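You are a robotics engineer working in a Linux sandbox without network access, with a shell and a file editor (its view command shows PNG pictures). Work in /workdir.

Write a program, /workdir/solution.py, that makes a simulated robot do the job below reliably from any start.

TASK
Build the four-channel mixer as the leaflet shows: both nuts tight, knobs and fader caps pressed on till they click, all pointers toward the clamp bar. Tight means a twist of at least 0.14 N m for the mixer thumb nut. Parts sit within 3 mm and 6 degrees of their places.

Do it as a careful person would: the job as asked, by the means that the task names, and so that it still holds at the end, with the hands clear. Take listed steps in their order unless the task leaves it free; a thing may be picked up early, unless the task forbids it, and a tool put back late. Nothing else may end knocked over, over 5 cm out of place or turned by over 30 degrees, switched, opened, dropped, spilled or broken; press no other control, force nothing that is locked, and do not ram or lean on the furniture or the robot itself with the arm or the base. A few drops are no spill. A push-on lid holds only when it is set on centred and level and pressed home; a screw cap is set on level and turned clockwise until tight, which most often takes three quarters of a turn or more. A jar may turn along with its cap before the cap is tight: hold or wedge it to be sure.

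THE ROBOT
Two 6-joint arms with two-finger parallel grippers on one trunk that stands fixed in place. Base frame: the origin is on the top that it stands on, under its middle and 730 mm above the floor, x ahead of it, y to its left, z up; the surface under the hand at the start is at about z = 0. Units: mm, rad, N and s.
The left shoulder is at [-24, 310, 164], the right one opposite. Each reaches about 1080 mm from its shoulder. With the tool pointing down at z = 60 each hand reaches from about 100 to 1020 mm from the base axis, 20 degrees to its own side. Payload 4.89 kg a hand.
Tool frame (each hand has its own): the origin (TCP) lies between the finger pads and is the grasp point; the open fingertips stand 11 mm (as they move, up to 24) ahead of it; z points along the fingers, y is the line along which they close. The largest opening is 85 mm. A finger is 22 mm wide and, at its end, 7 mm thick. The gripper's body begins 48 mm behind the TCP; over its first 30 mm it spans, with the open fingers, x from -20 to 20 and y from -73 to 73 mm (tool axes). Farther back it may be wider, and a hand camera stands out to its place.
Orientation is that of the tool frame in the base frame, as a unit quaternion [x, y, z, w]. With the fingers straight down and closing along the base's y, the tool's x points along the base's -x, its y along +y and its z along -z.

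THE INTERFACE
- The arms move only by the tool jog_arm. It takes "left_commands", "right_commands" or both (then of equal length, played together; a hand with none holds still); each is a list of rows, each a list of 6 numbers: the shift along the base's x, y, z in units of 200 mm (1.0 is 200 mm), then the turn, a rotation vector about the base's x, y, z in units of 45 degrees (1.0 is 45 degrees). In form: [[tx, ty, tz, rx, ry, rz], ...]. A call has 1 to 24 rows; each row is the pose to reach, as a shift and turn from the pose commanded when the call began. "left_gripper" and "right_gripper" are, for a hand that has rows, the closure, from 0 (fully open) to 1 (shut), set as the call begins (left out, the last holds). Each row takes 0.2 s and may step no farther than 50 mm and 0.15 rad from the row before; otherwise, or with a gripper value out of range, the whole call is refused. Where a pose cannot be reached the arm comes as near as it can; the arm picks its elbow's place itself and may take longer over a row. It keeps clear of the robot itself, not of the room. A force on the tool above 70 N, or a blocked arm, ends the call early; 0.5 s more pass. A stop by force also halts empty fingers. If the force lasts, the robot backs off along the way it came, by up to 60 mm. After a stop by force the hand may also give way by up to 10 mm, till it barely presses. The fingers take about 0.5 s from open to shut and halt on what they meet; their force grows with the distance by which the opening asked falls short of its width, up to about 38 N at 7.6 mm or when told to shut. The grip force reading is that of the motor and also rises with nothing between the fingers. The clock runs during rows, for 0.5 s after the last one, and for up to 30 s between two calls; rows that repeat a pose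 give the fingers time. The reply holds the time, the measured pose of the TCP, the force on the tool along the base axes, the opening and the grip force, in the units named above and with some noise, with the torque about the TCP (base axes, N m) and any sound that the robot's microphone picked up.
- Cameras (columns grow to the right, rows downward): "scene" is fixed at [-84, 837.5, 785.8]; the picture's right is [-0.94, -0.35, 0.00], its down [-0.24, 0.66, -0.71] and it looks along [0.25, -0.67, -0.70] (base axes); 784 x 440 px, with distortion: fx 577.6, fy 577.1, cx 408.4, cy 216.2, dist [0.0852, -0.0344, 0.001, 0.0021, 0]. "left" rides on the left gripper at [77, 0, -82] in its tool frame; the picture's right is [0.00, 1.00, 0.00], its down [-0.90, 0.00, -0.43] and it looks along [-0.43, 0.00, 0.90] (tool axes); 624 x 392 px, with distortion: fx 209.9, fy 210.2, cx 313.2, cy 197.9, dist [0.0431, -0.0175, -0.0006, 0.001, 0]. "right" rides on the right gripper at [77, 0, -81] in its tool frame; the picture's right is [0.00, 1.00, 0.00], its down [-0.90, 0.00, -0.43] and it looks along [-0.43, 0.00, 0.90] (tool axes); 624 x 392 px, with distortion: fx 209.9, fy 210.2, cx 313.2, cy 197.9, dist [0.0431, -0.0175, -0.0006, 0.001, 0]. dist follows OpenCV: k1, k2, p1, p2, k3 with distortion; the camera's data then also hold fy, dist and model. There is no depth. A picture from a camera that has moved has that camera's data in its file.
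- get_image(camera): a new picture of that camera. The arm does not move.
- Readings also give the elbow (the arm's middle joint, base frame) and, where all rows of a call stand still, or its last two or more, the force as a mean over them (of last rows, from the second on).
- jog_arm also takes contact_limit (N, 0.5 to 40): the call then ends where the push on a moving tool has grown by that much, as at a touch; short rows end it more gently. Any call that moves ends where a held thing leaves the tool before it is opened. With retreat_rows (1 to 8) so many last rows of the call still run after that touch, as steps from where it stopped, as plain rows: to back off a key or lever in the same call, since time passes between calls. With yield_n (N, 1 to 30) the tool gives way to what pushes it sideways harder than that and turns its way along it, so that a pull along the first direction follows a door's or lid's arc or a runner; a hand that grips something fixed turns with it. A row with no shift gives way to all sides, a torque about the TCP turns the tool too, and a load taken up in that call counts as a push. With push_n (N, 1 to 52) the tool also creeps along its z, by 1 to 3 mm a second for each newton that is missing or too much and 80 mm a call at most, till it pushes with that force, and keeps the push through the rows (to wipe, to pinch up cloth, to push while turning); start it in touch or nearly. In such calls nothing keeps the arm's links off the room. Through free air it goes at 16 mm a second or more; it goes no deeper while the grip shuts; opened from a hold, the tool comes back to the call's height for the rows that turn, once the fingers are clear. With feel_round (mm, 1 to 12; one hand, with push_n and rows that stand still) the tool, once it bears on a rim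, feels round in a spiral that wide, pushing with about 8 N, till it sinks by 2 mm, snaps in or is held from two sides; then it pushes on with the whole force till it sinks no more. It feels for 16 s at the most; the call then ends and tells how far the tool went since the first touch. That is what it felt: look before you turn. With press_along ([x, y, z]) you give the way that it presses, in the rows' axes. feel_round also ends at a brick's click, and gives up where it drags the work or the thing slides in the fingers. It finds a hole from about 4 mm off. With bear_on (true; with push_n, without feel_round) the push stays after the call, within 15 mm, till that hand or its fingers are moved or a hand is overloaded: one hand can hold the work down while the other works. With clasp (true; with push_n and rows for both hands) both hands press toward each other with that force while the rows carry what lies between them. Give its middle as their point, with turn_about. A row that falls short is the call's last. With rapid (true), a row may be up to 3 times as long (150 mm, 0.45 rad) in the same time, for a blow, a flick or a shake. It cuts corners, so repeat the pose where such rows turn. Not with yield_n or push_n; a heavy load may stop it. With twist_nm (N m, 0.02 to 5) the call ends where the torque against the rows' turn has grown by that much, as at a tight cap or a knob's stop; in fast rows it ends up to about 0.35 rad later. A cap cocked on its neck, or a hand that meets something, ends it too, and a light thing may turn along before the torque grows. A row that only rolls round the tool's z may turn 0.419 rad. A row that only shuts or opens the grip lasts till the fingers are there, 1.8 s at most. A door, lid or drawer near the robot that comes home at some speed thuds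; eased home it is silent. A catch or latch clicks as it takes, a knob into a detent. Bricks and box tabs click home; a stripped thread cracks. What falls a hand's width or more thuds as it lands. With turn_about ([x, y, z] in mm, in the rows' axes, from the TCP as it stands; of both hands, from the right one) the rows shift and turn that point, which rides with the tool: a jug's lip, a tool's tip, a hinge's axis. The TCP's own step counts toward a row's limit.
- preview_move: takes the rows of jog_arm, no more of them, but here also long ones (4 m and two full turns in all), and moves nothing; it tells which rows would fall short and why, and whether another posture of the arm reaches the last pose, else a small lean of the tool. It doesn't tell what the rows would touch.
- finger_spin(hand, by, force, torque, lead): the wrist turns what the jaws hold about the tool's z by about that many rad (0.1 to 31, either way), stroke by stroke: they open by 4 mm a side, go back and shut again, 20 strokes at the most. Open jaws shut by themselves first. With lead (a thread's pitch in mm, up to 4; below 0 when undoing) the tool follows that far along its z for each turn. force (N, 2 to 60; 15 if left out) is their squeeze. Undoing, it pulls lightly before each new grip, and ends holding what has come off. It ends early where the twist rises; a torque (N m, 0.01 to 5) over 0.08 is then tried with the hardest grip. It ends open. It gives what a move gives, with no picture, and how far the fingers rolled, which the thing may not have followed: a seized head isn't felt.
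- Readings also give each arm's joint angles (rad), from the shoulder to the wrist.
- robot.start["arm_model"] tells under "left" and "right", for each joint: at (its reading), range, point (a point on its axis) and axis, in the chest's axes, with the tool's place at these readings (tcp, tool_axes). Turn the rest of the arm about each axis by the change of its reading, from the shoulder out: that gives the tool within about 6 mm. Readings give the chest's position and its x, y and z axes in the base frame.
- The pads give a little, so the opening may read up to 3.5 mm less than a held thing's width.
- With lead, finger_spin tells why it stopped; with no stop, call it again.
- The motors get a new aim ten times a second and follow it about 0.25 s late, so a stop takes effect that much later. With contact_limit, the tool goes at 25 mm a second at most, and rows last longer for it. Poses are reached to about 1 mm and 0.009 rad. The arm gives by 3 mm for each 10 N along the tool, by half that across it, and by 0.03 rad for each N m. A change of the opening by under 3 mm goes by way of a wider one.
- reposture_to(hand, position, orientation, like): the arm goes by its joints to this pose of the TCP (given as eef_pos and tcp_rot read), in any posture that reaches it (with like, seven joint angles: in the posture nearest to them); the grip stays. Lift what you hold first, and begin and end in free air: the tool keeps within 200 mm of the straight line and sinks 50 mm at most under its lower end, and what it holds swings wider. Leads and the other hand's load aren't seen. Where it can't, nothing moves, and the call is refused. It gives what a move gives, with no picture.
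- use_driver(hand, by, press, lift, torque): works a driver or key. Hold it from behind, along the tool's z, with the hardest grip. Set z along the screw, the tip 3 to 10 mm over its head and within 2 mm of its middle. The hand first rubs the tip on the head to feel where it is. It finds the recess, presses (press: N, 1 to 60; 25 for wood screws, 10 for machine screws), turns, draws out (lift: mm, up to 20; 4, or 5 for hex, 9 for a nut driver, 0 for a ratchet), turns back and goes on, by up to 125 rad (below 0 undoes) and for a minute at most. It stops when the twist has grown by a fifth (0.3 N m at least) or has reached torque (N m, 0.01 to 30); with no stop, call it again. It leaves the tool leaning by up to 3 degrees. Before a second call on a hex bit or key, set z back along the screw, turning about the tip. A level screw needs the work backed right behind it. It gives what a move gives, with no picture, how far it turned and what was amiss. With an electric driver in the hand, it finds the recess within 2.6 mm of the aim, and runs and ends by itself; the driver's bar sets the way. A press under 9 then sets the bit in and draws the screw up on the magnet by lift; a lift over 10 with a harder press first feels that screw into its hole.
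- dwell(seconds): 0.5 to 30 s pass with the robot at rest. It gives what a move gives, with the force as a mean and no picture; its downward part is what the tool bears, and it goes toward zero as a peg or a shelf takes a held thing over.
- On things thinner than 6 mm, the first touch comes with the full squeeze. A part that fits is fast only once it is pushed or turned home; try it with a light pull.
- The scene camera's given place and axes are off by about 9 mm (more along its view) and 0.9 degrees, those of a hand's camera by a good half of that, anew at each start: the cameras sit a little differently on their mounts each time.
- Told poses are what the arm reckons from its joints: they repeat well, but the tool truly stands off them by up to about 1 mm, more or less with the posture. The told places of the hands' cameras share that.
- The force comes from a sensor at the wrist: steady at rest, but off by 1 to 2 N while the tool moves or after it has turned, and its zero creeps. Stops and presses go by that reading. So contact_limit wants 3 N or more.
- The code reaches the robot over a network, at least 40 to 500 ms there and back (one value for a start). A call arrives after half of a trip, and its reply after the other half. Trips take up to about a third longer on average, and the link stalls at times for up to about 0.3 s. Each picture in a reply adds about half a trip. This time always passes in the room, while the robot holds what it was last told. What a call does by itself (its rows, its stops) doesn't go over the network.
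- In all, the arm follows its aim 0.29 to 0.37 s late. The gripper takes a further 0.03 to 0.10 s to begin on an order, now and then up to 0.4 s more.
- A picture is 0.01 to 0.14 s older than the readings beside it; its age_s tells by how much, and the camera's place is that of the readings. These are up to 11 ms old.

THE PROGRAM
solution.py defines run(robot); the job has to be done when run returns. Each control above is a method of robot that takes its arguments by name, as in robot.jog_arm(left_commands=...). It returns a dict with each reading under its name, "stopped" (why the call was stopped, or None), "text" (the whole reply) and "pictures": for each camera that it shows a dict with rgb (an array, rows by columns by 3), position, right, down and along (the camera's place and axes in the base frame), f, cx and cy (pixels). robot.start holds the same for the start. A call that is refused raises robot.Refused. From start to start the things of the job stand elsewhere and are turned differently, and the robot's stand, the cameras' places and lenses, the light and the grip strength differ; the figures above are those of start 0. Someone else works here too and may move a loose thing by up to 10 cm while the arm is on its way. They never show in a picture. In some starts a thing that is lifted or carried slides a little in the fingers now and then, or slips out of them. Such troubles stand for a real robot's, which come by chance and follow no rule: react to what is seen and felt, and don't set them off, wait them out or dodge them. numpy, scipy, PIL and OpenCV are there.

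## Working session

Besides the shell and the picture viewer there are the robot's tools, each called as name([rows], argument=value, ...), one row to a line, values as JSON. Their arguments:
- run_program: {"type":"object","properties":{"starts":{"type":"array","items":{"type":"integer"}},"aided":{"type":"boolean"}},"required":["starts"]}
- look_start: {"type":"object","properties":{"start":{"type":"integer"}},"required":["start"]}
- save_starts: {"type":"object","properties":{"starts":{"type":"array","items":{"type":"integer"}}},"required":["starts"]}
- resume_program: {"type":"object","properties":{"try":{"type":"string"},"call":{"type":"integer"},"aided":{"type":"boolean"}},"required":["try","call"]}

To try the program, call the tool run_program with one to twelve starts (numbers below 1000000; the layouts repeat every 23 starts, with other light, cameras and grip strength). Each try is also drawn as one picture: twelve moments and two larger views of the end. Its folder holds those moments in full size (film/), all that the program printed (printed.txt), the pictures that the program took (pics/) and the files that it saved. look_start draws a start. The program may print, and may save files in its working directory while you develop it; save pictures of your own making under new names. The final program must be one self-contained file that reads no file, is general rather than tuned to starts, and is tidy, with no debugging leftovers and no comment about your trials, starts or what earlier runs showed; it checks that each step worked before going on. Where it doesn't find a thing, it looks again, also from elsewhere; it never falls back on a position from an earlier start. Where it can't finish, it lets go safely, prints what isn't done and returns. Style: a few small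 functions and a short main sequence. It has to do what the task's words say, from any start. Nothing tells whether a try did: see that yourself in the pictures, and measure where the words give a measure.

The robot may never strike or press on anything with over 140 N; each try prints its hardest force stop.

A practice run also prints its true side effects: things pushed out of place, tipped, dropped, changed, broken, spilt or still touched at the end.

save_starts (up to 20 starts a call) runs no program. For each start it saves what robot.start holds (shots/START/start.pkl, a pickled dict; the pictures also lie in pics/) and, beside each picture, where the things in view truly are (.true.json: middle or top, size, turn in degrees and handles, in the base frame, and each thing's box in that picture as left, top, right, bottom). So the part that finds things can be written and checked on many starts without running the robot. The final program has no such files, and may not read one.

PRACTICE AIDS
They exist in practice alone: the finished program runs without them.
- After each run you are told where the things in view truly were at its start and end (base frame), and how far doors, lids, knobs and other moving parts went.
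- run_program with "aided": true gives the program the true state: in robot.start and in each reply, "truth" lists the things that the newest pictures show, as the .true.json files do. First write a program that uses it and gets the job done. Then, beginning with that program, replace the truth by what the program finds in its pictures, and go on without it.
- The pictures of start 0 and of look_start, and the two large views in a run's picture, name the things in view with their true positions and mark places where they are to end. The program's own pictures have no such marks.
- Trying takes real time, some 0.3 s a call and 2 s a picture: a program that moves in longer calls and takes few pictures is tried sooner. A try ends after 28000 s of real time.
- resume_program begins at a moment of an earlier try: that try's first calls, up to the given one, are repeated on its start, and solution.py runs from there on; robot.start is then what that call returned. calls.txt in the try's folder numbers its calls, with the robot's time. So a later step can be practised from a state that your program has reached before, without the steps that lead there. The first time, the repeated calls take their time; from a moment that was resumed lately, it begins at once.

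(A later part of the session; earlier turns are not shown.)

```bash
cd /workdir && cat src/70_motion.py src/75_plan.py
```

```text
# ---------------------------------------------------------------- moving an arm

class Stuck(Exception):
    """The job can't go on."""


def tool(x, y, z, yaw=0.0, lean_x=0.0, lean_y=0.0):
    """A tool pose; at no yaw and no lean the fingers point down, with the camera on the robot's side."""
    return shift(x, y, z) @ turn(lean_x, lean_y) @ turn(z=yaw) @ DOWN


def above(pose, height):
    return shift(z=height) @ pose


class Arm:
    """One arm. While the other one works it waits at its home."""

    def __init__(self, robot, side, scene):
        self.robot, self.side, self.scene, self.other = robot, side, scene, None
        self.foot = np.add(robot.start["arm_model"][side]["point"][0], robot.start["chest position"])
        self.mount, self.clicked = np.eye(4), False
        self.load = self.hold = self.grip = None  # the kind of part in the hand, its pose in the tool frame, and how it was taken
        self.home = self.aim = View(robot.start["pictures"][side], side, self.mount, 85).tool
        self.bias = at(self.aim) - robot.start[f"{side}_eef_pos"]
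        self.read(robot.start)

    def read(self, reply):
        self.pose = shift(*reply[f"{self.side}_eef_pos"] + self.bias)
        self.pose[:3, :3] = Rotation.from_quat(reply[f"{self.side}_tcp_rot"]).as_matrix()
        self.gap, self.text = reply[f"{self.side}_finger_gap"], reply["text"]
        self.clicked |= any(line.startswith("heard") and ("snap" in line or "click" in line) for line in self.text.splitlines())
        if self.load and self.gap < self.grip.width - 4:
            self.load = None

    def look(self):
        view = View(self.robot.get_image(camera=self.side)["pictures"][self.side], self.side, self.mount, self.gap)
        self.aim = self.pose = view.tool
        return view

    def play(self, poses, gap=None, **options):
        """Takes the tool through the poses, a row each; tells whether it got to the end."""
        if gap is not None:
            options[f"{self.side}_gripper"] = 1 - gap / 85
        for first in range(0, len(poses), 24):
            rows = np.array(poses[first:first + 24])
            options[f"{self.side}_commands"] = np.c_[(at(rows) - at(self.aim)) / 200, rotvec(rows @ inv(self.aim)) / (pi / 4)].tolist()
            reply = self.robot.jog_arm(**options)
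            self.read(reply)
            stopped = reply["stopped"] or "out of reach" in self.text
            self.aim = self.pose if stopped or "push_n" in options else rows[-1]
            if stopped:
                return False
        return True

    def stay(self, rows=1, gap=None, **options):
        return self.play([self.aim] * rows, gap, **options)

    def coordinates(self, pose):
        """The arguments of tool() for a pose, with the yaw that the wrist can reach without unwinding."""
        x, y, _ = at(pose) - HAND * pose[:3, 2] - self.foot
        middle = np.arctan2(y, x) + np.sign(self.foot[1]) * np.arcsin(min(1, WRIST_OFFSET / np.hypot(x, y)))
        return (*at(pose), middle + wrap(heading(pose @ DOWN) - middle), *tilt(pose @ DOWN)[:2])

    def slide(self, goal, gap=None, **options):
        """Goes straight to a pose nearby."""
        return self.play([tool(*point) for point in between(self.coordinates(self.aim), self.coordinates(goal), 20, 0.1)], gap, **options)

    def balls(self, poses, gap):
        near, far, spare = posture(self.foot, poses)
        return near, far, carried(poses, hand_balls(gap)), spare

    def margins(self, poses, gap, solids, load=False):
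        """For each tool pose, a row each: the room to spare round the fingers and the load, in the joints, and round the hand and the arm."""
        near, far, hand, spare = self.balls(poses, gap)
        links, tips = np.concatenate([near[:, 6:], far], 1), finger_points(gap)
        if load:
            tips = np.r_[tips, carried(self.hold[None], self.load.balls)[0]]
        tips, other = carried(poses, tips), np.concatenate(self.other.balls(self.other.home[None], 50)[:3], 1)
        front = np.concatenate([hand, tips[:, 1::5]], 1)
        coarse = [spare, room_around(hand, solids) - 4, room_around(links, solids) - 8,
                  room_between(front, near) - 28, room_between(np.concatenate([links, front], 1), other) - 32]
        return np.vstack([room_around(tips, solids) - 1.2, 2 * np.array(coarse)])

    def margin(self, poses, gap, solids):
        return self.margins(poses, gap, solids).min(0)

    def route(self, goal, gap):
        """The legs of a short, free way to the goal, or None. Near its ends it may be as narrow as they are."""
        solids, gaps = self.scene.solids(), {round(self.gap), round(gap)}

        def margins(points):
            return np.min([self.margins(np.array([tool(*point) for point in points]), width, solids, self.load) for width in gaps], 0)

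        def exits(here):
            firsts = [[], [self.coordinates(tool(*here) @ shift(z=-70))]] + [[(*here[:2], z, *here[3:])] for z in (105, 135, 165, 230) if z > here[2] + 5]
            seconds = [(x, y, z, here[3], 0, 0) for x, y, z in ((320, here[1], 200), (320, 0.6 * here[1], 130), (300, 0, 200))]
            return [[here, *first] for first in firsts] + [[here, *first, second] for first in firsts[:3] for second in seconds]

        @lru_cache(None)
        def free(a, b):
            points = between(a, b, 12, 0.08)
            away = norm((points[:, None] - ends) * (1, 1, 0, 60, 150, 150), axis=2)
            return (margins(points) >= np.minimum(12, (narrowest[:, None] + 0.1 * away).min(2))).all()

        def length(corners):
            steps = np.diff(corners, axis=0)
            return np.maximum(norm(steps[:, :3], axis=1), 200 * norm(steps[:, 3:], axis=1)).sum() + 60 * len(corners)

        ends = [self.coordinates(self.aim), self.coordinates(goal)]
        room = margins(ends)
        narrowest = np.minimum(room, room.min(0).clip(0)) - 2
        for corners in sorted((out + back[::-1] for out in exits(ends[0]) for back in exits(ends[1])), key=length):
            legs = list(zip(corners, corners[1:]))
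            if room[:, 1].min() > -2 and all(free(*leg) for leg in legs[-1:] + legs):
                return legs

    def go(self, goal, gap=None):
        """Goes to the goal round whatever is in the way; tells whether it got there."""
        if norm(at(self.other.aim) - at(self.other.home)) > 8 and not self.other.go(self.other.home, 0):
            raise Stuck(f"the {self.other.side} arm can't make way")
        load = self.load
        for _ in range(3):
            legs, pace = self.route(goal, self.gap if gap is None else gap), (45, 0.14) if load else (55, 0.33)
            if not legs:
                break
            if self.play([tool(*point) for a, b in legs for point in (*between(a, b, *pace), b)], gap, rapid=not load):
                return True
            if self.load is not load or "left the tool" not in self.text:
                break
        return False

    def settle_at(self, home):
        if not self.go(home, 0):
            raise Stuck(f"the {self.side} arm can't get out of the way")
        self.home = home


def between(a, b, step, swing):
    """Even steps from one set of tool coordinates to another."""
    change = np.subtract(b, a)
    count = int(max(norm(change[:3]) / step, (abs(change[3]) + norm(change[4:])) / swing)) + 1
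    return np.linspace(a, b, count + 1)[1:]


# ---------------------------------------------------------------- planning

HOVER = 36  # height over a grip from which the hand looks and comes down
Grip = namedtuple("Grip", "cost arm pose width opening")  # pose: the tool in the part's frame
Move = namedtuple("Move", "grip place station")  # to a place in the case's frame, or else to a free spot, as the part lying there


def awkwardness(arm, poses, gap, solids):
    """A cost for working at each tool pose, coming from above; infinite where there is no room."""
    margins = arm.margin(np.concatenate([above(poses, height) for height in (0, HOVER / 2, HOVER)]), gap, solids).reshape(3, -1)
    cost = np.arccos(np.minimum(-poses[:, 2, 2], 1)) - 0.3 * np.minimum(margins.min(0), 3) - 0.04 * np.minimum(margins[2], 25)
    return np.where(margins.min(0) > 0, cost + 0.004 * np.maximum(norm(at(poses) - arm.foot, axis=1), 550), np.inf)


def finger_places(kind, pose, solids, straight):
    """Cost, tool pose in the part's frame, width and opening of the best place for the fingers at each handle and lean."""
    offsets = np.array([(0, 0)] if straight else list(product((0, 3, -3, 6, -6), (0, 2, -1.5, -3, -4.5))))
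    leans = [(0, 0)] if straight else product(np.arange(-12, 12) * pi / 12, (0, 0.15, -0.15, 0.3, -0.3))
    for handle, (lean, skew) in product(kind.handles, leans):
        depth = handle.depth + abs(skew) * handle.width / 2 - tip_reach(handle.width)
        nominal = handle.frame @ turn(y=lean) @ turn(x=skew) @ DOWN @ shift(z=depth)
        if (straight and handle.cost) or (pose @ nominal)[2, 2] > -0.45:
            continue
        tools, options = np.array([nominal @ shift(aside, 0, deeper) for aside, deeper in offsets]), []
        firm = offsets[:, 1] >= 6 * abs(skew) - handle.spare
        for extra, penalty in ((12, 0), (6, 0.4)):
            opened, shut = finger_points(handle.width + extra), finger_points(handle.width)
            room = room_around(carried(pose @ tools, np.r_[opened, shut]), solids) - 1.3
            own = room_around(carried(tools, np.r_[opened, hand_balls(handle.width)]), [(np.eye(4), kind.shape.solids)]) - 1
            overhang = np.clip(kind.shape.corners[:, 2].min() - apply(tools, shut[:, :3])[..., 2].min(1), 0, 5)
            cost = handle.cost + penalty + 5 * abs(skew) + 0.05 * abs(offsets[:, 0]) + 0.25 * abs(offsets[:, 1]) + 0.25 * overhang
            options += [(cost[i] - 0.3 * min(room[i], 3), cost[i], tools[i], handle.width, handle.width + extra) for i in np.flatnonzero(firm & (room > 0) & (own > 0))]
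        if options:
            yield min(options, key=lambda option: option[0])[1:]


def grips(cell, part, pose, straight):
    """The ways for either arm to take a part that lies at this pose, the best first; if straight, only those fit for building."""
    found, solids = [], cell.scene.solids(part)
    for cost, place, width, opening in finger_places(part.kind, pose, cell.scene.solids(part, at(pose)), straight):
        both = np.array([place, place @ turn(z=pi)])
        for arm in cell.arms:
            for grip, extra in zip(both, awkwardness(arm, pose @ both, opening, solids)):
                if extra < np.inf:
                    found.append(Grip(cost + extra + effort(arm, arm.aim, pose @ grip) + cell.distrust(pose @ grip), arm, grip, width, opening))
    return sorted((grip for grip in found if grip.cost < np.inf), key=lambda grip: grip.cost)


def effort(arm, start, goal):
    change = np.subtract(arm.coordinates(goal), arm.coordinates(start))
    return 0.0008 * norm(change[:3]) + 0.12 * norm(change[3:])


def direct_move(cell, part, pose, step):
    """The best move that takes a part from this pose right to its place, or None."""
    options, solids = [], cell.scene.solids(part)
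    for grip in grips(cell, part, pose, True)[:12]:
        places = step.place @ part.kind.twins
        tools = above(cell.scene.case @ places @ grip.pose, part.kind.drop + 1.5)
        for place, goal, cost in zip(places, tools, awkwardness(grip.arm, tools, grip.width + 6, solids)):
            if cost < np.inf:
                options.append((grip.cost + cost + effort(grip.arm, pose @ grip.pose, goal), Move(grip, place, None)))
    return min(options, key=lambda option: option[0])[1] if options else None


def stations(cell, part, grip, rest):
    """Free, level places where a part in this grip can be laid down in this way, the best first."""
    scene, kind, random = cell.scene, part.kind, np.random.default_rng(0)
    tools = rest.turns @ grip.pose
    turns = rest.turns[(tools[:, 2, 2] < -0.45) & (abs(tools[:, 2, 1]) < 0.35)]
    if not len(turns):
        return []
    poses = turns[random.integers(len(turns), size=1500)]
    poses[:, :3, 3] = apply(scene.bench, random.uniform((-170, -380, 0), (70, 380, 0), (len(poses), 3)))
    ground = scene.floor(at(poses))
    poses[:, 2, 3] = ground - apply(poses, kind.shape.corners)[..., 2].min(1)
    handy = np.min([norm((at(poses) - arm.foot)[:, :2], axis=1) for arm in cell.arms], 0) > 270
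    poses = poses[handy & (np.ptp(scene.ground(kind, poses, 20), axis=1) < 1) & (ground < 10)]
    room = room_around(carried(poses, kind.balls), scene.things(part) + [(scene.case, CASE_HULL)] + TRUNK)
    poses, room = poses[room > 16][:80], room[room > 16][:80]
    if not len(poses):
        return []
    cost = awkwardness(grip.arm, above(poses @ grip.pose, 5), grip.width + 12, scene.solids(part)) - 0.03 * room
    cost += [effort(grip.arm, part.pose @ grip.pose, pose @ grip.pose) + 0.002 * norm(at(pose) - at(scene.case)) for pose in poses]
    return [Part(kind, poses[i], rest) for i in np.argsort(cost) if cost[i] < np.inf]


def first_move(cell, part, pose, step, stops):
    """The first move of a way to the part's place on which it is laid down so many times, or None."""
    if not stops:
        return direct_move(cell, part, pose, step)
    ways = product(grips(cell, part, pose, False), part.kind.sideways if stops > 1 else part.kind.rests[:1])
    moves = (Move(grip, None, station) for grip, rest in ways for station in stations(cell, part, grip, rest)[:2])
    return next((move for move in islice(moves, 16) if first_move(cell, part, move.station.pose, step, stops - 1)), None)


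def drag_move(cell, part):
    """A move that slides a part under the shut fingertips to where it can be gripped, or None."""
    scene, kind, solids = cell.scene, part.kind, cell.scene.solids(part)
    poses = np.array([shift(*reach * spin[:3, 0]) for reach in (30, 60) for spin in spins(12)]) @ part.pose
    room = [room_around(carried(above(part.pose + f * (poses - part.pose), 3), kind.balls), solids) for f in (0.25, 0.5, 0.75, 1)]
    poses = poses[(np.min(room, 0) > 0.5) & (np.ptp(scene.ground(kind, poses, 18), axis=1) < 1)]
    top = np.r_[at(part.pose)[:2], apply(part.pose, kind.shape.corners)[:, 2].max()]
    tools = np.array([tool(0, 0, 0, yaw, *lean * spin[:2, 0]) for yaw in np.arange(8) * pi / 4 for spin in spins(8) for lean in (0, 0.25, 0.5)])
    for pose, tips in zip(tools, apply(tools, finger_points(0)[:, :3])):
        pose[:3, 3] = top - tips[tips[:, 2] < tips[:, 2].min() + 0.5].mean(0)
    options = []
    for pose in sorted(poses, key=lambda pose: -room_around(carried(pose[None], kind.balls), scene.things(part))[0])[:8]:
        for grip, arm in product(grips(cell, part, pose, False)[:1], cell.arms):
            costs = sum(awkwardness(arm, above(shift(*way) @ tools, 1), 0, solids) for way in (np.zeros(3), at(pose) - at(part.pose)))
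            costs += [cell.distrust(pose) for pose in tools]
            options.append(Move(Grip(costs.min() + grip.cost, arm, inv(part.pose) @ tools[costs.argmin()], 0, 0), None, Part(kind, pose, part.rest)))
    return min((move for move in options if move.grip.cost < np.inf), key=lambda move: move.grip.cost, default=None)


def plan(cell, part, step):
    """A part goes right to its place if it can; else it is first stood up in the open, and before that laid there on its side."""
    for stops in range(3 if part.pose[2, 2] < 0.8 else 2):
        if move := first_move(cell, part, part.pose, step, stops):
            return move
    return drag_move(cell, part)


def vantage(cell, point, direction):
    """An arm and a tool pose for a close view of a point, about from this direction; or None."""
    options, solids = [], cell.scene.solids()
    leans = [(0, 0)] + [0.45 * spin[:2, 0] for spin in spins(6)]
    ways = [(spin @ turn(y=slant))[:3, 2] for spin in spins(12) for slant in (0.45, 0.8)]
    for arm in cell.arms:
        poses, costs = [], []
        for yaw, lean in product(np.arange(-6, 6) * pi / 6, leans):
            pose = tool(0, 0, 0, yaw, *lean)
            camera = pose @ CAMERAS[arm.side]
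            for way in ways:
                right, down, along = -way @ camera[:3, :3]
                if abs(right) < 0.7 * along and -0.5 * along < down < 0.03 * along:
                    poses.append(shift(*point + 180 * way - at(camera)) @ pose)
                    costs.append(4 * norm(way - direction) + effort(arm, arm.aim, poses[-1]))
        costs = np.where(arm.margin(np.array(poses), 0, solids) > 14, costs, np.inf)
        clear = (i for i in np.argsort(costs) if costs[i] < np.inf and not hidden(cell.scene.fixtures(), at(poses[i] @ CAMERAS[arm.side]), point[None])[0])
        options += [(costs[i], arm, poses[i]) for i in islice(clear, 1)]
    return min(options, key=lambda option: option[0])[1:] if options else None
```

```bash
cd /workdir && cat src/80_work.py; cat tools/ed.py
```

```text
# ---------------------------------------------------------------- looking round

class Cell:
    """The robot's two arms and what they know."""

    def __init__(self, robot):
        self.scene, self.failures = Scene(), []
        self.arms = left, right = [Arm(robot, side, self.scene) for side in ("left", "right")]
        left.other, right.other = right, left

    def distrust(self, pose):
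        """A cost for a grip like one that has failed; infinite after three failures."""
        count = sum(close(pose, failed, 15, 0.2) for failed in self.failures)
        return 1.5 * count if count < 3 else np.inf


def spot_case(scene, view):
    """The case's pose in a view, found by its row of coloured labels, or None."""
    sketch = scene.assembly(10)
    poses = np.array([shift(x, 0, FACE) @ turn(z=yaw) for x in range(200, 400, 3) for yaw in np.linspace(-0.3, 0.3, 13)])
    poses = np.array([shift(y=y) for y in range(-260, 260, 4)])[:, None] @ poses
    labels = view.pixels(apply(inv(view.pose) @ poses, np.array([block.centre for block in CASE_FRAME if block.colour])))
    colours = sum(np.minimum(sample(likeness(view.logs, colour), labels[:, :, i]), 0.2) for i, colour in enumerate(CHANNELS))
    poses = poses.reshape(-1, 4, 4)[np.argsort(-colours.ravel())[:1000]]
    spread = np.array([4, 4, 6, 0, 0, 0.02])
    cases = [fit(sketch, climb(sketch, pose, [view], spread), [view], spread) for pose in poses[np.argsort(-rating(sketch, poses, [view]))[:5]]]
    case = max(cases, key=lambda pose: agreement(sketch, pose, [view]))
    return case if agreement(sketch, case, [view]) > 0.5 else None


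def find_case(cell):
    """Draws the hands back from the wall, finds the case and sends the arms to either side of it."""
    scene, (left, right) = cell.scene, cell.arms
    for arm in cell.arms:
        arm.settle_at(tool(320, at(arm.aim)[1], 260))
    right.settle_at(tool(330, -430, 260))
    for y, yaw in ((0, 0), (-80, 0.5), (100, -0.5)):
        left.settle_at(tool(320, y, 240, yaw))
        if (case := spot_case(scene, left.look())) is not None:
            scene.case = shift(*at(case)[:2], FACE) @ turn(z=heading(case))
            scene.bench = above(scene.case, -FACE)
            return
    raise Stuck("the case isn't in sight")


def solve_mount(scene, views, sightings):
    """The case's pose and the camera's mounting error that best fit these views of the case and of the shut finger pads."""
    rows = np.vstack([np.c_[np.eye(3)[:, :2], -view.told[:3, :3]] for view in views])
    x, y, *offset = np.linalg.lstsq(rows, np.concatenate([at(case) - [0, 0, FACE] for case in sightings]), rcond=None)[0]
    guess, shape = shift(x, y, FACE) @ turn(z=np.median([heading(case) for case in sightings])), scene.assembly()
    spread = [9, 9, 0.01, 0.001, 0.001, 0.1, 4, 4, 8, 0.01, 0.01, 0.01]
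    terms = [(view, shape, lambda v, change: inv(v.told @ nudge(change[6:])) @ guess @ nudge(change)) for view in views]
    change = adjust(terms, spread, (6, 4, 3, 2, 2), np.r_[np.zeros(6), offset, np.zeros(3)])
    for view in map(copy, views):
        view.free = np.ones_like(view.free)
        terms.append((view, Shape(SHUT_PADS, 1), lambda v, change: inv(v.told @ nudge(change[6:])) @ v.tool))
    change = adjust(terms, spread, (3, 2, 2), change)
    return guess @ nudge(change), nudge(change[6:])


def calibrate(arm):
    """Finds how the camera truly sits on this hand, from views of the case from several sides."""
    scene, side, views, sightings = arm.scene, np.sign(arm.foot[1]), [], []
    for x, y, z, yaw in ((0, 0, 170, 110), (0, 0, 170, -10), (0, 0, 170, -130), (37, 50, 120, 0), (0, 0, 150, -70), (10, 0, 150, 50)):
        if arm.go(shift(*at(scene.bench)) @ tool(x, side * y, z, side * radians(yaw)), 0):
            view = arm.look()
            if (case := spot_case(scene, view)) is not None:
                views.append(view)
                sightings.append(case)
        if len(views) >= 4:
            case, mount = solve_mount(scene, views, sightings)
            for view in views:
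                view.correct(mount)
            if agreement(scene.assembly(), case, views) > 0.65:
                scene.case, scene.bench, arm.mount = case, above(case, -FACE), mount
                return
    raise Stuck(f"the {arm.side} camera's views of the case don't agree")


def lookouts(arm, yaw=0.0):
    """Tool poses from which this arm's camera covers its side of the table."""
    middle = at(arm.scene.bench)[1]
    places = {"left": [(190, 110, 190, 0.26), (320, middle + 230, 200, 0.26), (340, middle + 410, 200, 0.17)],
              "right": [(430, middle - 70, 190, 0), (190, -130, 190, 0.26), (290, middle - 270, 190, 0.26),
                        (430, middle - 340, 190, 0), (330, middle - 490, 190, 0.17)]}
    return [tool(min(x, 380) if yaw else x, y, z, yaw, 0, lean) for x, y, z, lean in places[arm.side]]


def survey(cell):
    """Calibrates both cameras, measures the board and finds the loose parts."""
    scene, views = cell.scene, []
    for arm in cell.arms:
        calibrate(arm)
        views += [arm.look() for pose in lookouts(arm) if arm.go(pose, 0)]
        arm.settle_at(tool(330, at(scene.bench)[1] + 400 * np.sign(arm.foot[1]), 250))
    scene.bench = fit(Shape([BOARD], 6), scene.bench, [view.among([(scene.case, CASE_HULL)]) for view in views], [2, 2, 0, 0, 0, 0.005])
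    scene.search(views)


def search_stops(cell, kind, last, here, yaw):
    """Arms and poses to look for a part from: over where the last hand was, close to faint sightings, and all over the table."""
    def close_ups():
        return filter(None, (vantage(cell, at(part.pose), unit(part.pose[:3, 2] + [0, 0, 2])) for part in cell.scene.likeliest_doubts(kind)))

    tour = sorted(((arm, pose) for arm in cell.arms for pose in lookouts(arm, yaw)), key=lambda stop: norm(at(stop[1]) - here[:3]))
    return chain([(last, tool(*here[:2], 170, yaw or here[3]))], close_ups(), tour, close_ups())


def find(cell, kind):
    """The loose parts of this kind, those on the case first. Looks for missing ones, from ever other sides while none is known."""
    scene, views, last = cell.scene, [], max(cell.arms, key=lambda arm: norm(at(arm.aim) - at(arm.home)))
    here = last.coordinates(last.aim)
    for yaw in (0, 1.2, -1.2, 2.3):
        for arm, pose in takewhile(lambda _: kind in scene.missing(), search_stops(cell, kind, last, here, yaw)):
            if arm.go(pose, 0):
                views = views[-9:] + [arm.look()]
                scene.search(views[-1:], views[:-1], 0.38 if yaw else 0.45)
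        if parts := [part for part in scene.loose if part.kind is kind]:
            return sorted(parts, key=lambda part: -part.score - part.pose[2, 2] - part.studied - 9 * (at(part.pose)[2] > FACE))
    raise Stuck(f"no loose {kind.name} is in sight")


def study(cell, part):
    """Looks at a part that isn't standing upright from the side that it leans to and from the opposite one."""
    leaning = unit(part.pose[:3, 2] * [1, 1, 0])
    for sense in (1, -1):
        arm, pose = vantage(cell, at(part.pose), unit(sense * leaning + [0, 0, 1])) or (None, None)
        if arm and arm.go(pose, 0) and not (part := cell.scene.review(arm.look(), part)):
            return
    part.studied = True


# ---------------------------------------------------------------- handling parts

def let_go(arm, extra=6):
    """Opens the fingers a little and lifts them clear."""
    arm.load = None
    arm.stay(2, min(85, arm.gap + extra))
    arm.slide(above(arm.aim, HOVER))


def put_back(arm):
    """Lowers the load right where it is till it bears, and lets go."""
    arm.slide(above(arm.aim, -at(arm.aim)[2]), contact_limit=4)
    let_go(arm, 12)


def come_down(cell, part, grip):
    """Looks at a part from just above and lowers the hand most of the way; gives the part as it is seen now, or None."""
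    arm, scene, planned = grip.arm, cell.scene, part.pose @ grip.pose
    if arm.go(above(planned, HOVER), grip.opening):
        if not (part := scene.review(arm.look(), part)):
            return None
        twins = part.pose @ part.kind.twins
        part.pose = twins[norm(rotvec(twins @ grip.pose @ inv(planned)), axis=1).argmin()]
        goal = part.pose @ grip.pose
        if not close(goal, planned, 5, 0.3):
            return None
        if arm.margin(goal[None], grip.opening, scene.solids(part))[0] > -1.2 and arm.slide(above(goal, 22)):
            return part
    cell.failures.append(planned)
    return None


def fetch(cell, part, grip):
    """Takes a part and lifts it, off the case gently; tells whether it is in the hand."""
    if not (part := come_down(cell, part, grip)):
        return False
    arm, goal = grip.arm, part.pose @ grip.pose
    gently = {"contact_limit": 4 + part.kind.radius / 8} if cell.scene.floor(at(part.pose)[None])[0] > 10 else {}
    if arm.slide(goal, contact_limit=8) and arm.stay(1, 0) and -3 < arm.gap - grip.width < 4:
        arm.load, arm.hold, arm.grip = part.kind, inv(grip.pose), grip
    lifted = arm.load and arm.slide(above(goal, HOVER), **gently) and arm.load
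    if lifted or arm.gap < 3:
        cell.scene.loose.remove(part)
    if lifted:
        return True
    arm.load = None
    cell.failures.append(goal)
    arm.stay(2, grip.opening)
    arm.slide(above(goal, HOVER))
    return False


def drag(cell, part, move):
    """Presses on a part with the shut fingertips and slides it into the open."""
    arm, way = move.grip.arm, at(move.station.pose) - at(part.pose)
    if part := come_down(cell, part, move.grip):
        cell.failures.append(part.pose @ move.grip.pose)
        arm.slide(above(arm.aim, -25), contact_limit=4)
        arm.play([shift(*way * f) @ arm.aim for f in np.r_[0, 0, np.linspace(0, 1, 10)]], push_n=8)
        arm.slide(above(arm.aim, HOVER + 10), 50)
        cell.scene.loose[cell.scene.loose.index(part)] = move.station
        cell.scene.review(arm.look(), move.station)


def measure_hold(arm, view):
    """Finds how the load sits in the fingers, where it may have slid or turned; tells whether the view shows it there."""
    kind, taken, options = arm.load, inv(arm.grip.pose), []
    spin, slip = 0.3 if kind in KNOBS.values() else 0.015, 3.5 + kind.radius / 20
    for hold, spread, handicap in ((taken, [1.5, 0.5, 0, 0, 0, spin], 0), (taken, [slip, 0.5, 0, 0, 0, spin], 0.02),
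                                   (arm.hold, [slip, 0.5, 4, 0, 0, spin], 0.05), (arm.hold, [slip, 0.5, 4, spin / 5, min(0.25, 8 / kind.radius), spin], 0.08)):
        pose = fit(kind.shape, climb(kind.sketch, view.tool @ hold, [view], np.array(spread), view.tool), [view], spread, view.tool)
        options.append((agreement(kind.shape, pose, [view]) - handicap, pose))
    score, pose = max(options, key=lambda option: option[0])
    if score < LIKELY:
        return False
    arm.hold = inv(view.tool) @ (along_pointer(view, pose) if kind in KNOBS.values() else pose)
    return True


def set_down(cell, arm, station=None):
    """Lays the load down at a free spot; if this grip allows no way to one, puts it back."""
    held = Part(arm.load, arm.aim @ arm.hold)
    spare = (part for rest in held.kind.rests[:1] + held.kind.sideways for part in stations(cell, held, arm.grip, rest)[:3])
    for part in chain([station] if station else [], spare):
        arrived = arm.go(above(part.pose @ arm.grip.pose, 20))
        if not arm.load:
            return
        if arrived:
            measure_hold(arm, arm.look())
            goal = above(part.pose @ inv(arm.hold), 20)
            if close(goal, arm.aim, 4, 0.1) or not arm.go(goal):
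                goal = arm.aim
            part.pose = above(goal @ arm.hold, at(part.pose)[2] - at(goal @ arm.hold)[2])
            arm.slide(above(part.pose @ inv(arm.hold), -1.5), contact_limit=4)
            let_go(arm, 12)
            cell.scene.loose.append(part)
            return
    cell.failures += [above(arm.aim, -HOVER)] * 3
    put_back(arm)


def line_up(scene, arm, kind, place):
    """Brings the load over its place, seeing both in one picture; gives the tool pose that seats it, or None."""
    for _ in range(4):
        if not arm.go(above(scene.case @ place @ inv(arm.hold), kind.rise)) or not arm.load:
            return None
        view = arm.look()
        if not measure_hold(arm, view) or not scene.follow_case(view, [(view.tool @ arm.hold, kind.shape.solids)]):
            return None
        goal = scene.case @ place @ inv(arm.hold)
        if goal[2, 2] > (-0.998 if kind is NUT else -0.95) or arm.margin(above(goal, kind.drop + 2)[None], arm.gap, scene.solids())[0] < -1:
            return None
        if close(above(goal, kind.rise), arm.aim, 3, 0.08):
            return goal if arm.slide(above(goal, kind.rise - 5)) and arm.load else None


def height(arm, goal):
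    return at(arm.pose)[2] - at(goal)[2]


def lower(arm, goal, slack):
    """Lowers the load till it bears, and if need be eases or feels it in; tells whether it is within slack of its seat."""
    arm.aim, arm.clicked = arm.pose, False
    arm.play([above(goal, height(arm, goal) - 2), above(goal, -1)], contact_limit=4)
    for feeling in ({}, {"feel_round": 3}):
        if arm.load and not arm.clicked and height(arm, goal) > slack:
            arm.stay(5, push_n=9, **feeling)
    return arm.clicked or (arm.load and height(arm, goal) < slack)


def lay_in(arm, goal):
    return lower(arm, goal, arm.load.drop + 2.5)


def press_on(arm, goal):
    """Presses the load on till it clicks; if it slides in the fingers instead, presses on its top with their shut tips."""
    if lower(arm, goal, 5) and not arm.clicked:
        arm.stay(4, push_n=20)
        if not arm.clicked:
            let_go(arm)
            arm.slide(above(goal, 22), 0)
            arm.slide(goal, contact_limit=4)
            arm.stay(5, push_n=30)
    return arm.clicked


def free_yaws(arm, pose):
    """The range of yaws round a pose through which the open hand can turn."""
    x, y, z, yaw = arm.coordinates(pose)[:4]
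    yaws = yaw + np.arange(-56, 57) * 0.1
    blocked = arm.margin(np.array([tool(x, y, z, angle) for angle in yaws]), 31, arm.scene.solids()) < 1.5
    return yaws[:56][blocked[:56]].max(initial=yaws[0]) + 0.2, yaws[57:][blocked[57:]].min(initial=yaws[-1]) - 0.2


def run_down(arm, stud, seat, angle, low, high):
    """Spins a nut down in strokes from the high yaw to the low one, with a grip so light that it slips at the end."""
    level = seat + 3
    for _ in range(int(np.ceil(angle / (high - low)))):
        back = [tool(*stud, level, yaw) for yaw in np.linspace(arm.coordinates(arm.aim)[3], high, 15)]
        sunk = max(level - PITCH * (high - low) / (2 * pi), seat - 1)
        forth, level = [tool(*stud, *point) for point in np.linspace((level, high), (sunk, low), 15)], sunk
        if not arm.play([arm.aim] + back, 31):
            return
        arm.play(forth[:1] + forth, 19)
        if arm.gap < 20.3:
            return


def twist(arm, angle, torque):
    """Turns a nut by up to this angle; tells whether it came to resist with this torque."""
    arm.read(arm.robot.finger_spin(hand=arm.side, by=angle, force=35, torque=torque, lead=PITCH))
    arm.aim = arm.pose
    return "rose to the torque" in arm.text


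def screw_on(arm, goal):
    """Starts the nut on its stud, runs it down and tightens it well beyond the 0.14 N m that are asked for."""
    lower(arm, goal, 0)
    if not arm.load or height(arm, goal) > 5.8:
        return False
    start, stud, (low, high) = arm.aim, at(arm.pose @ arm.hold)[:2], free_yaws(arm, above(goal, 2))
    turned = np.clip(arm.coordinates(start)[3] - low, 0, 2.5)
    arm.play([shift(*stud) @ turn(z=-angle) @ shift(*-stud) @ start for angle in np.arange(0, turned + 0.01, 0.14)], push_n=5)
    arm.load = None
    arm.stay(2, 31)
    arm.aim = arm.pose
    run_down(arm, stud, at(goal @ arm.hold @ arm.grip.pose)[2], THREAD - turned, low, high)
    if arm.gap < 20.3:
        return False
    if not any(twist(arm, 4, 0.2) and (twist(arm, 1, 0.34) or twist(arm, 1, 0.2)) for _ in range(12)):
        raise Stuck("the thumb nut won't come tight")
    return True


def seen_at_place(scene, step, view):
    """The step's part as a view shows it in its place or resting just over it, or None."""
    place, kind = scene.case @ step.place, step.kind
    views = [view.among([(scene.case, CASE_FRAME[:3])] + scene.things(near=at(place)))]
    rest = kind.rests[-1 if kind.long else 0]._replace(spread=np.array([0.5, 0.5, 2, 0, 0, kind.level[5]]), handicap=0)
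    part = Part(kind, climb(kind.sketch, place, views, rest.spread), rest, views).refined()
    if kind in KNOBS.values():
        part.pose = along_pointer(view, part.pose)
    return part if part.score > 0.45 and at(part.pose)[2] > at(place)[2] - 4 else None


def sits_right(part, place):
    """Whether a part is all the way down in its place and points the right way."""
    sunk = max(0, at(place)[2] - at(part.pose)[2])
    return any(close(above(pose, sunk), place, 3, radians(6)) for pose in part.pose @ part.kind.twins)


def inspect(scene, arm, step, fast):
    """Lets go and looks; tells whether the step is done. A part that is there but isn't home counts as loose again."""
    let_go(arm)
    view = arm.look()
    scene.follow_case(view, [(scene.case @ step.place, step.kind.shape.solids)])
    part = seen_at_place(scene, step, view)
    right = part and sits_right(part, scene.case @ step.place)
    if fast and not right:
        scene.flaws.append(f"{step.kind.name} (fast, but not seen to sit right)")
    if fast or (right and step.kind.long):
        return True
    if part:
        scene.admit(part)
    return False


def build_in(scene, step, move):
    """Puts the load in its place; tells whether it has clicked, come tight or, if it is only to lie there, is seen to."""
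    arm, kind = move.grip.arm, step.kind
    seat = screw_on if kind is NUT else lay_in if kind.long else press_on
    for _ in range(3):
        if not arm.load or (goal := line_up(scene, arm, kind, move.place)) is None:
            break
        if seat(arm, goal):
            return inspect(scene, arm, step, not kind.long)
        if arm.load:
            arm.slide(above(goal, kind.rise))
    over = norm((at(arm.pose @ arm.hold) - at(scene.case @ step.place))[:2]) < 10
    return over and not arm.load and inspect(scene, arm, step, False)


def do_step(cell, step):
    """Brings one part to its place, by way of free spots if it lies badly."""
    for _ in range(24):
        parts = find(cell, step.kind)
        if parts[0].pose[2, 2] < 0.98 and not parts[0].studied:
            study(cell, parts[0])
            continue
        part, move = next(((part, move) for part in parts if (move := plan(cell, part, step))), (None, None))
        if not move:
            raise Stuck(f"no hand can get at the {step.kind.name}")
        if not move.grip.width:
            drag(cell, part, move)
        elif fetch(cell, part, move.grip) and not move.station and build_in(cell.scene, step, move):
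            cell.scene.built.append(step)
            return
        if move.grip.arm.load:
            set_down(cell, move.grip.arm, move.station)
    raise Stuck(f"the {step.kind.name} won't go to its place")


def withdraw(cell):
    """Lays down what a hand still holds and takes the hands away from the work."""
    for arm in cell.arms:
        with suppress(Stuck, arm.robot.Refused):
            if arm.load:
                put_back(arm)
            if norm(at(arm.aim) - at(arm.home)) > 8:
                arm.go(arm.home)


def report(scene):
    undone = scene.flaws + [step.kind.name for step in STEPS[len(scene.built):]]
    print(f"Not done: {', '.join(undone)}." if undone else "The mixer is built.")


def run(robot):
    cell = Cell(robot)
    try:
        find_case(cell)
        survey(cell)
        for step in STEPS:
            do_step(cell, step)
    except (Stuck, robot.Refused) as trouble:
        print(f"Stopped: {trouble}.")
    finally:
        withdraw(cell)
        report(cell.scene)
def sub(p,a,b):
    p='/workdir/src/'+p if '/' not in p else p
    s=open(p).read();assert s.count(a)==1,(s.count(a),a);open(p,'w').write(s.replace(a,b))
def between(p,a,b,new):
    p='/workdir/src/'+p if '/' not in p else p
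    s=open(p).read();i=s.index(a);j=s.index(b,i+1) if b else len(s);open(p,'w').write(s[:i]+new+s[j:])
```

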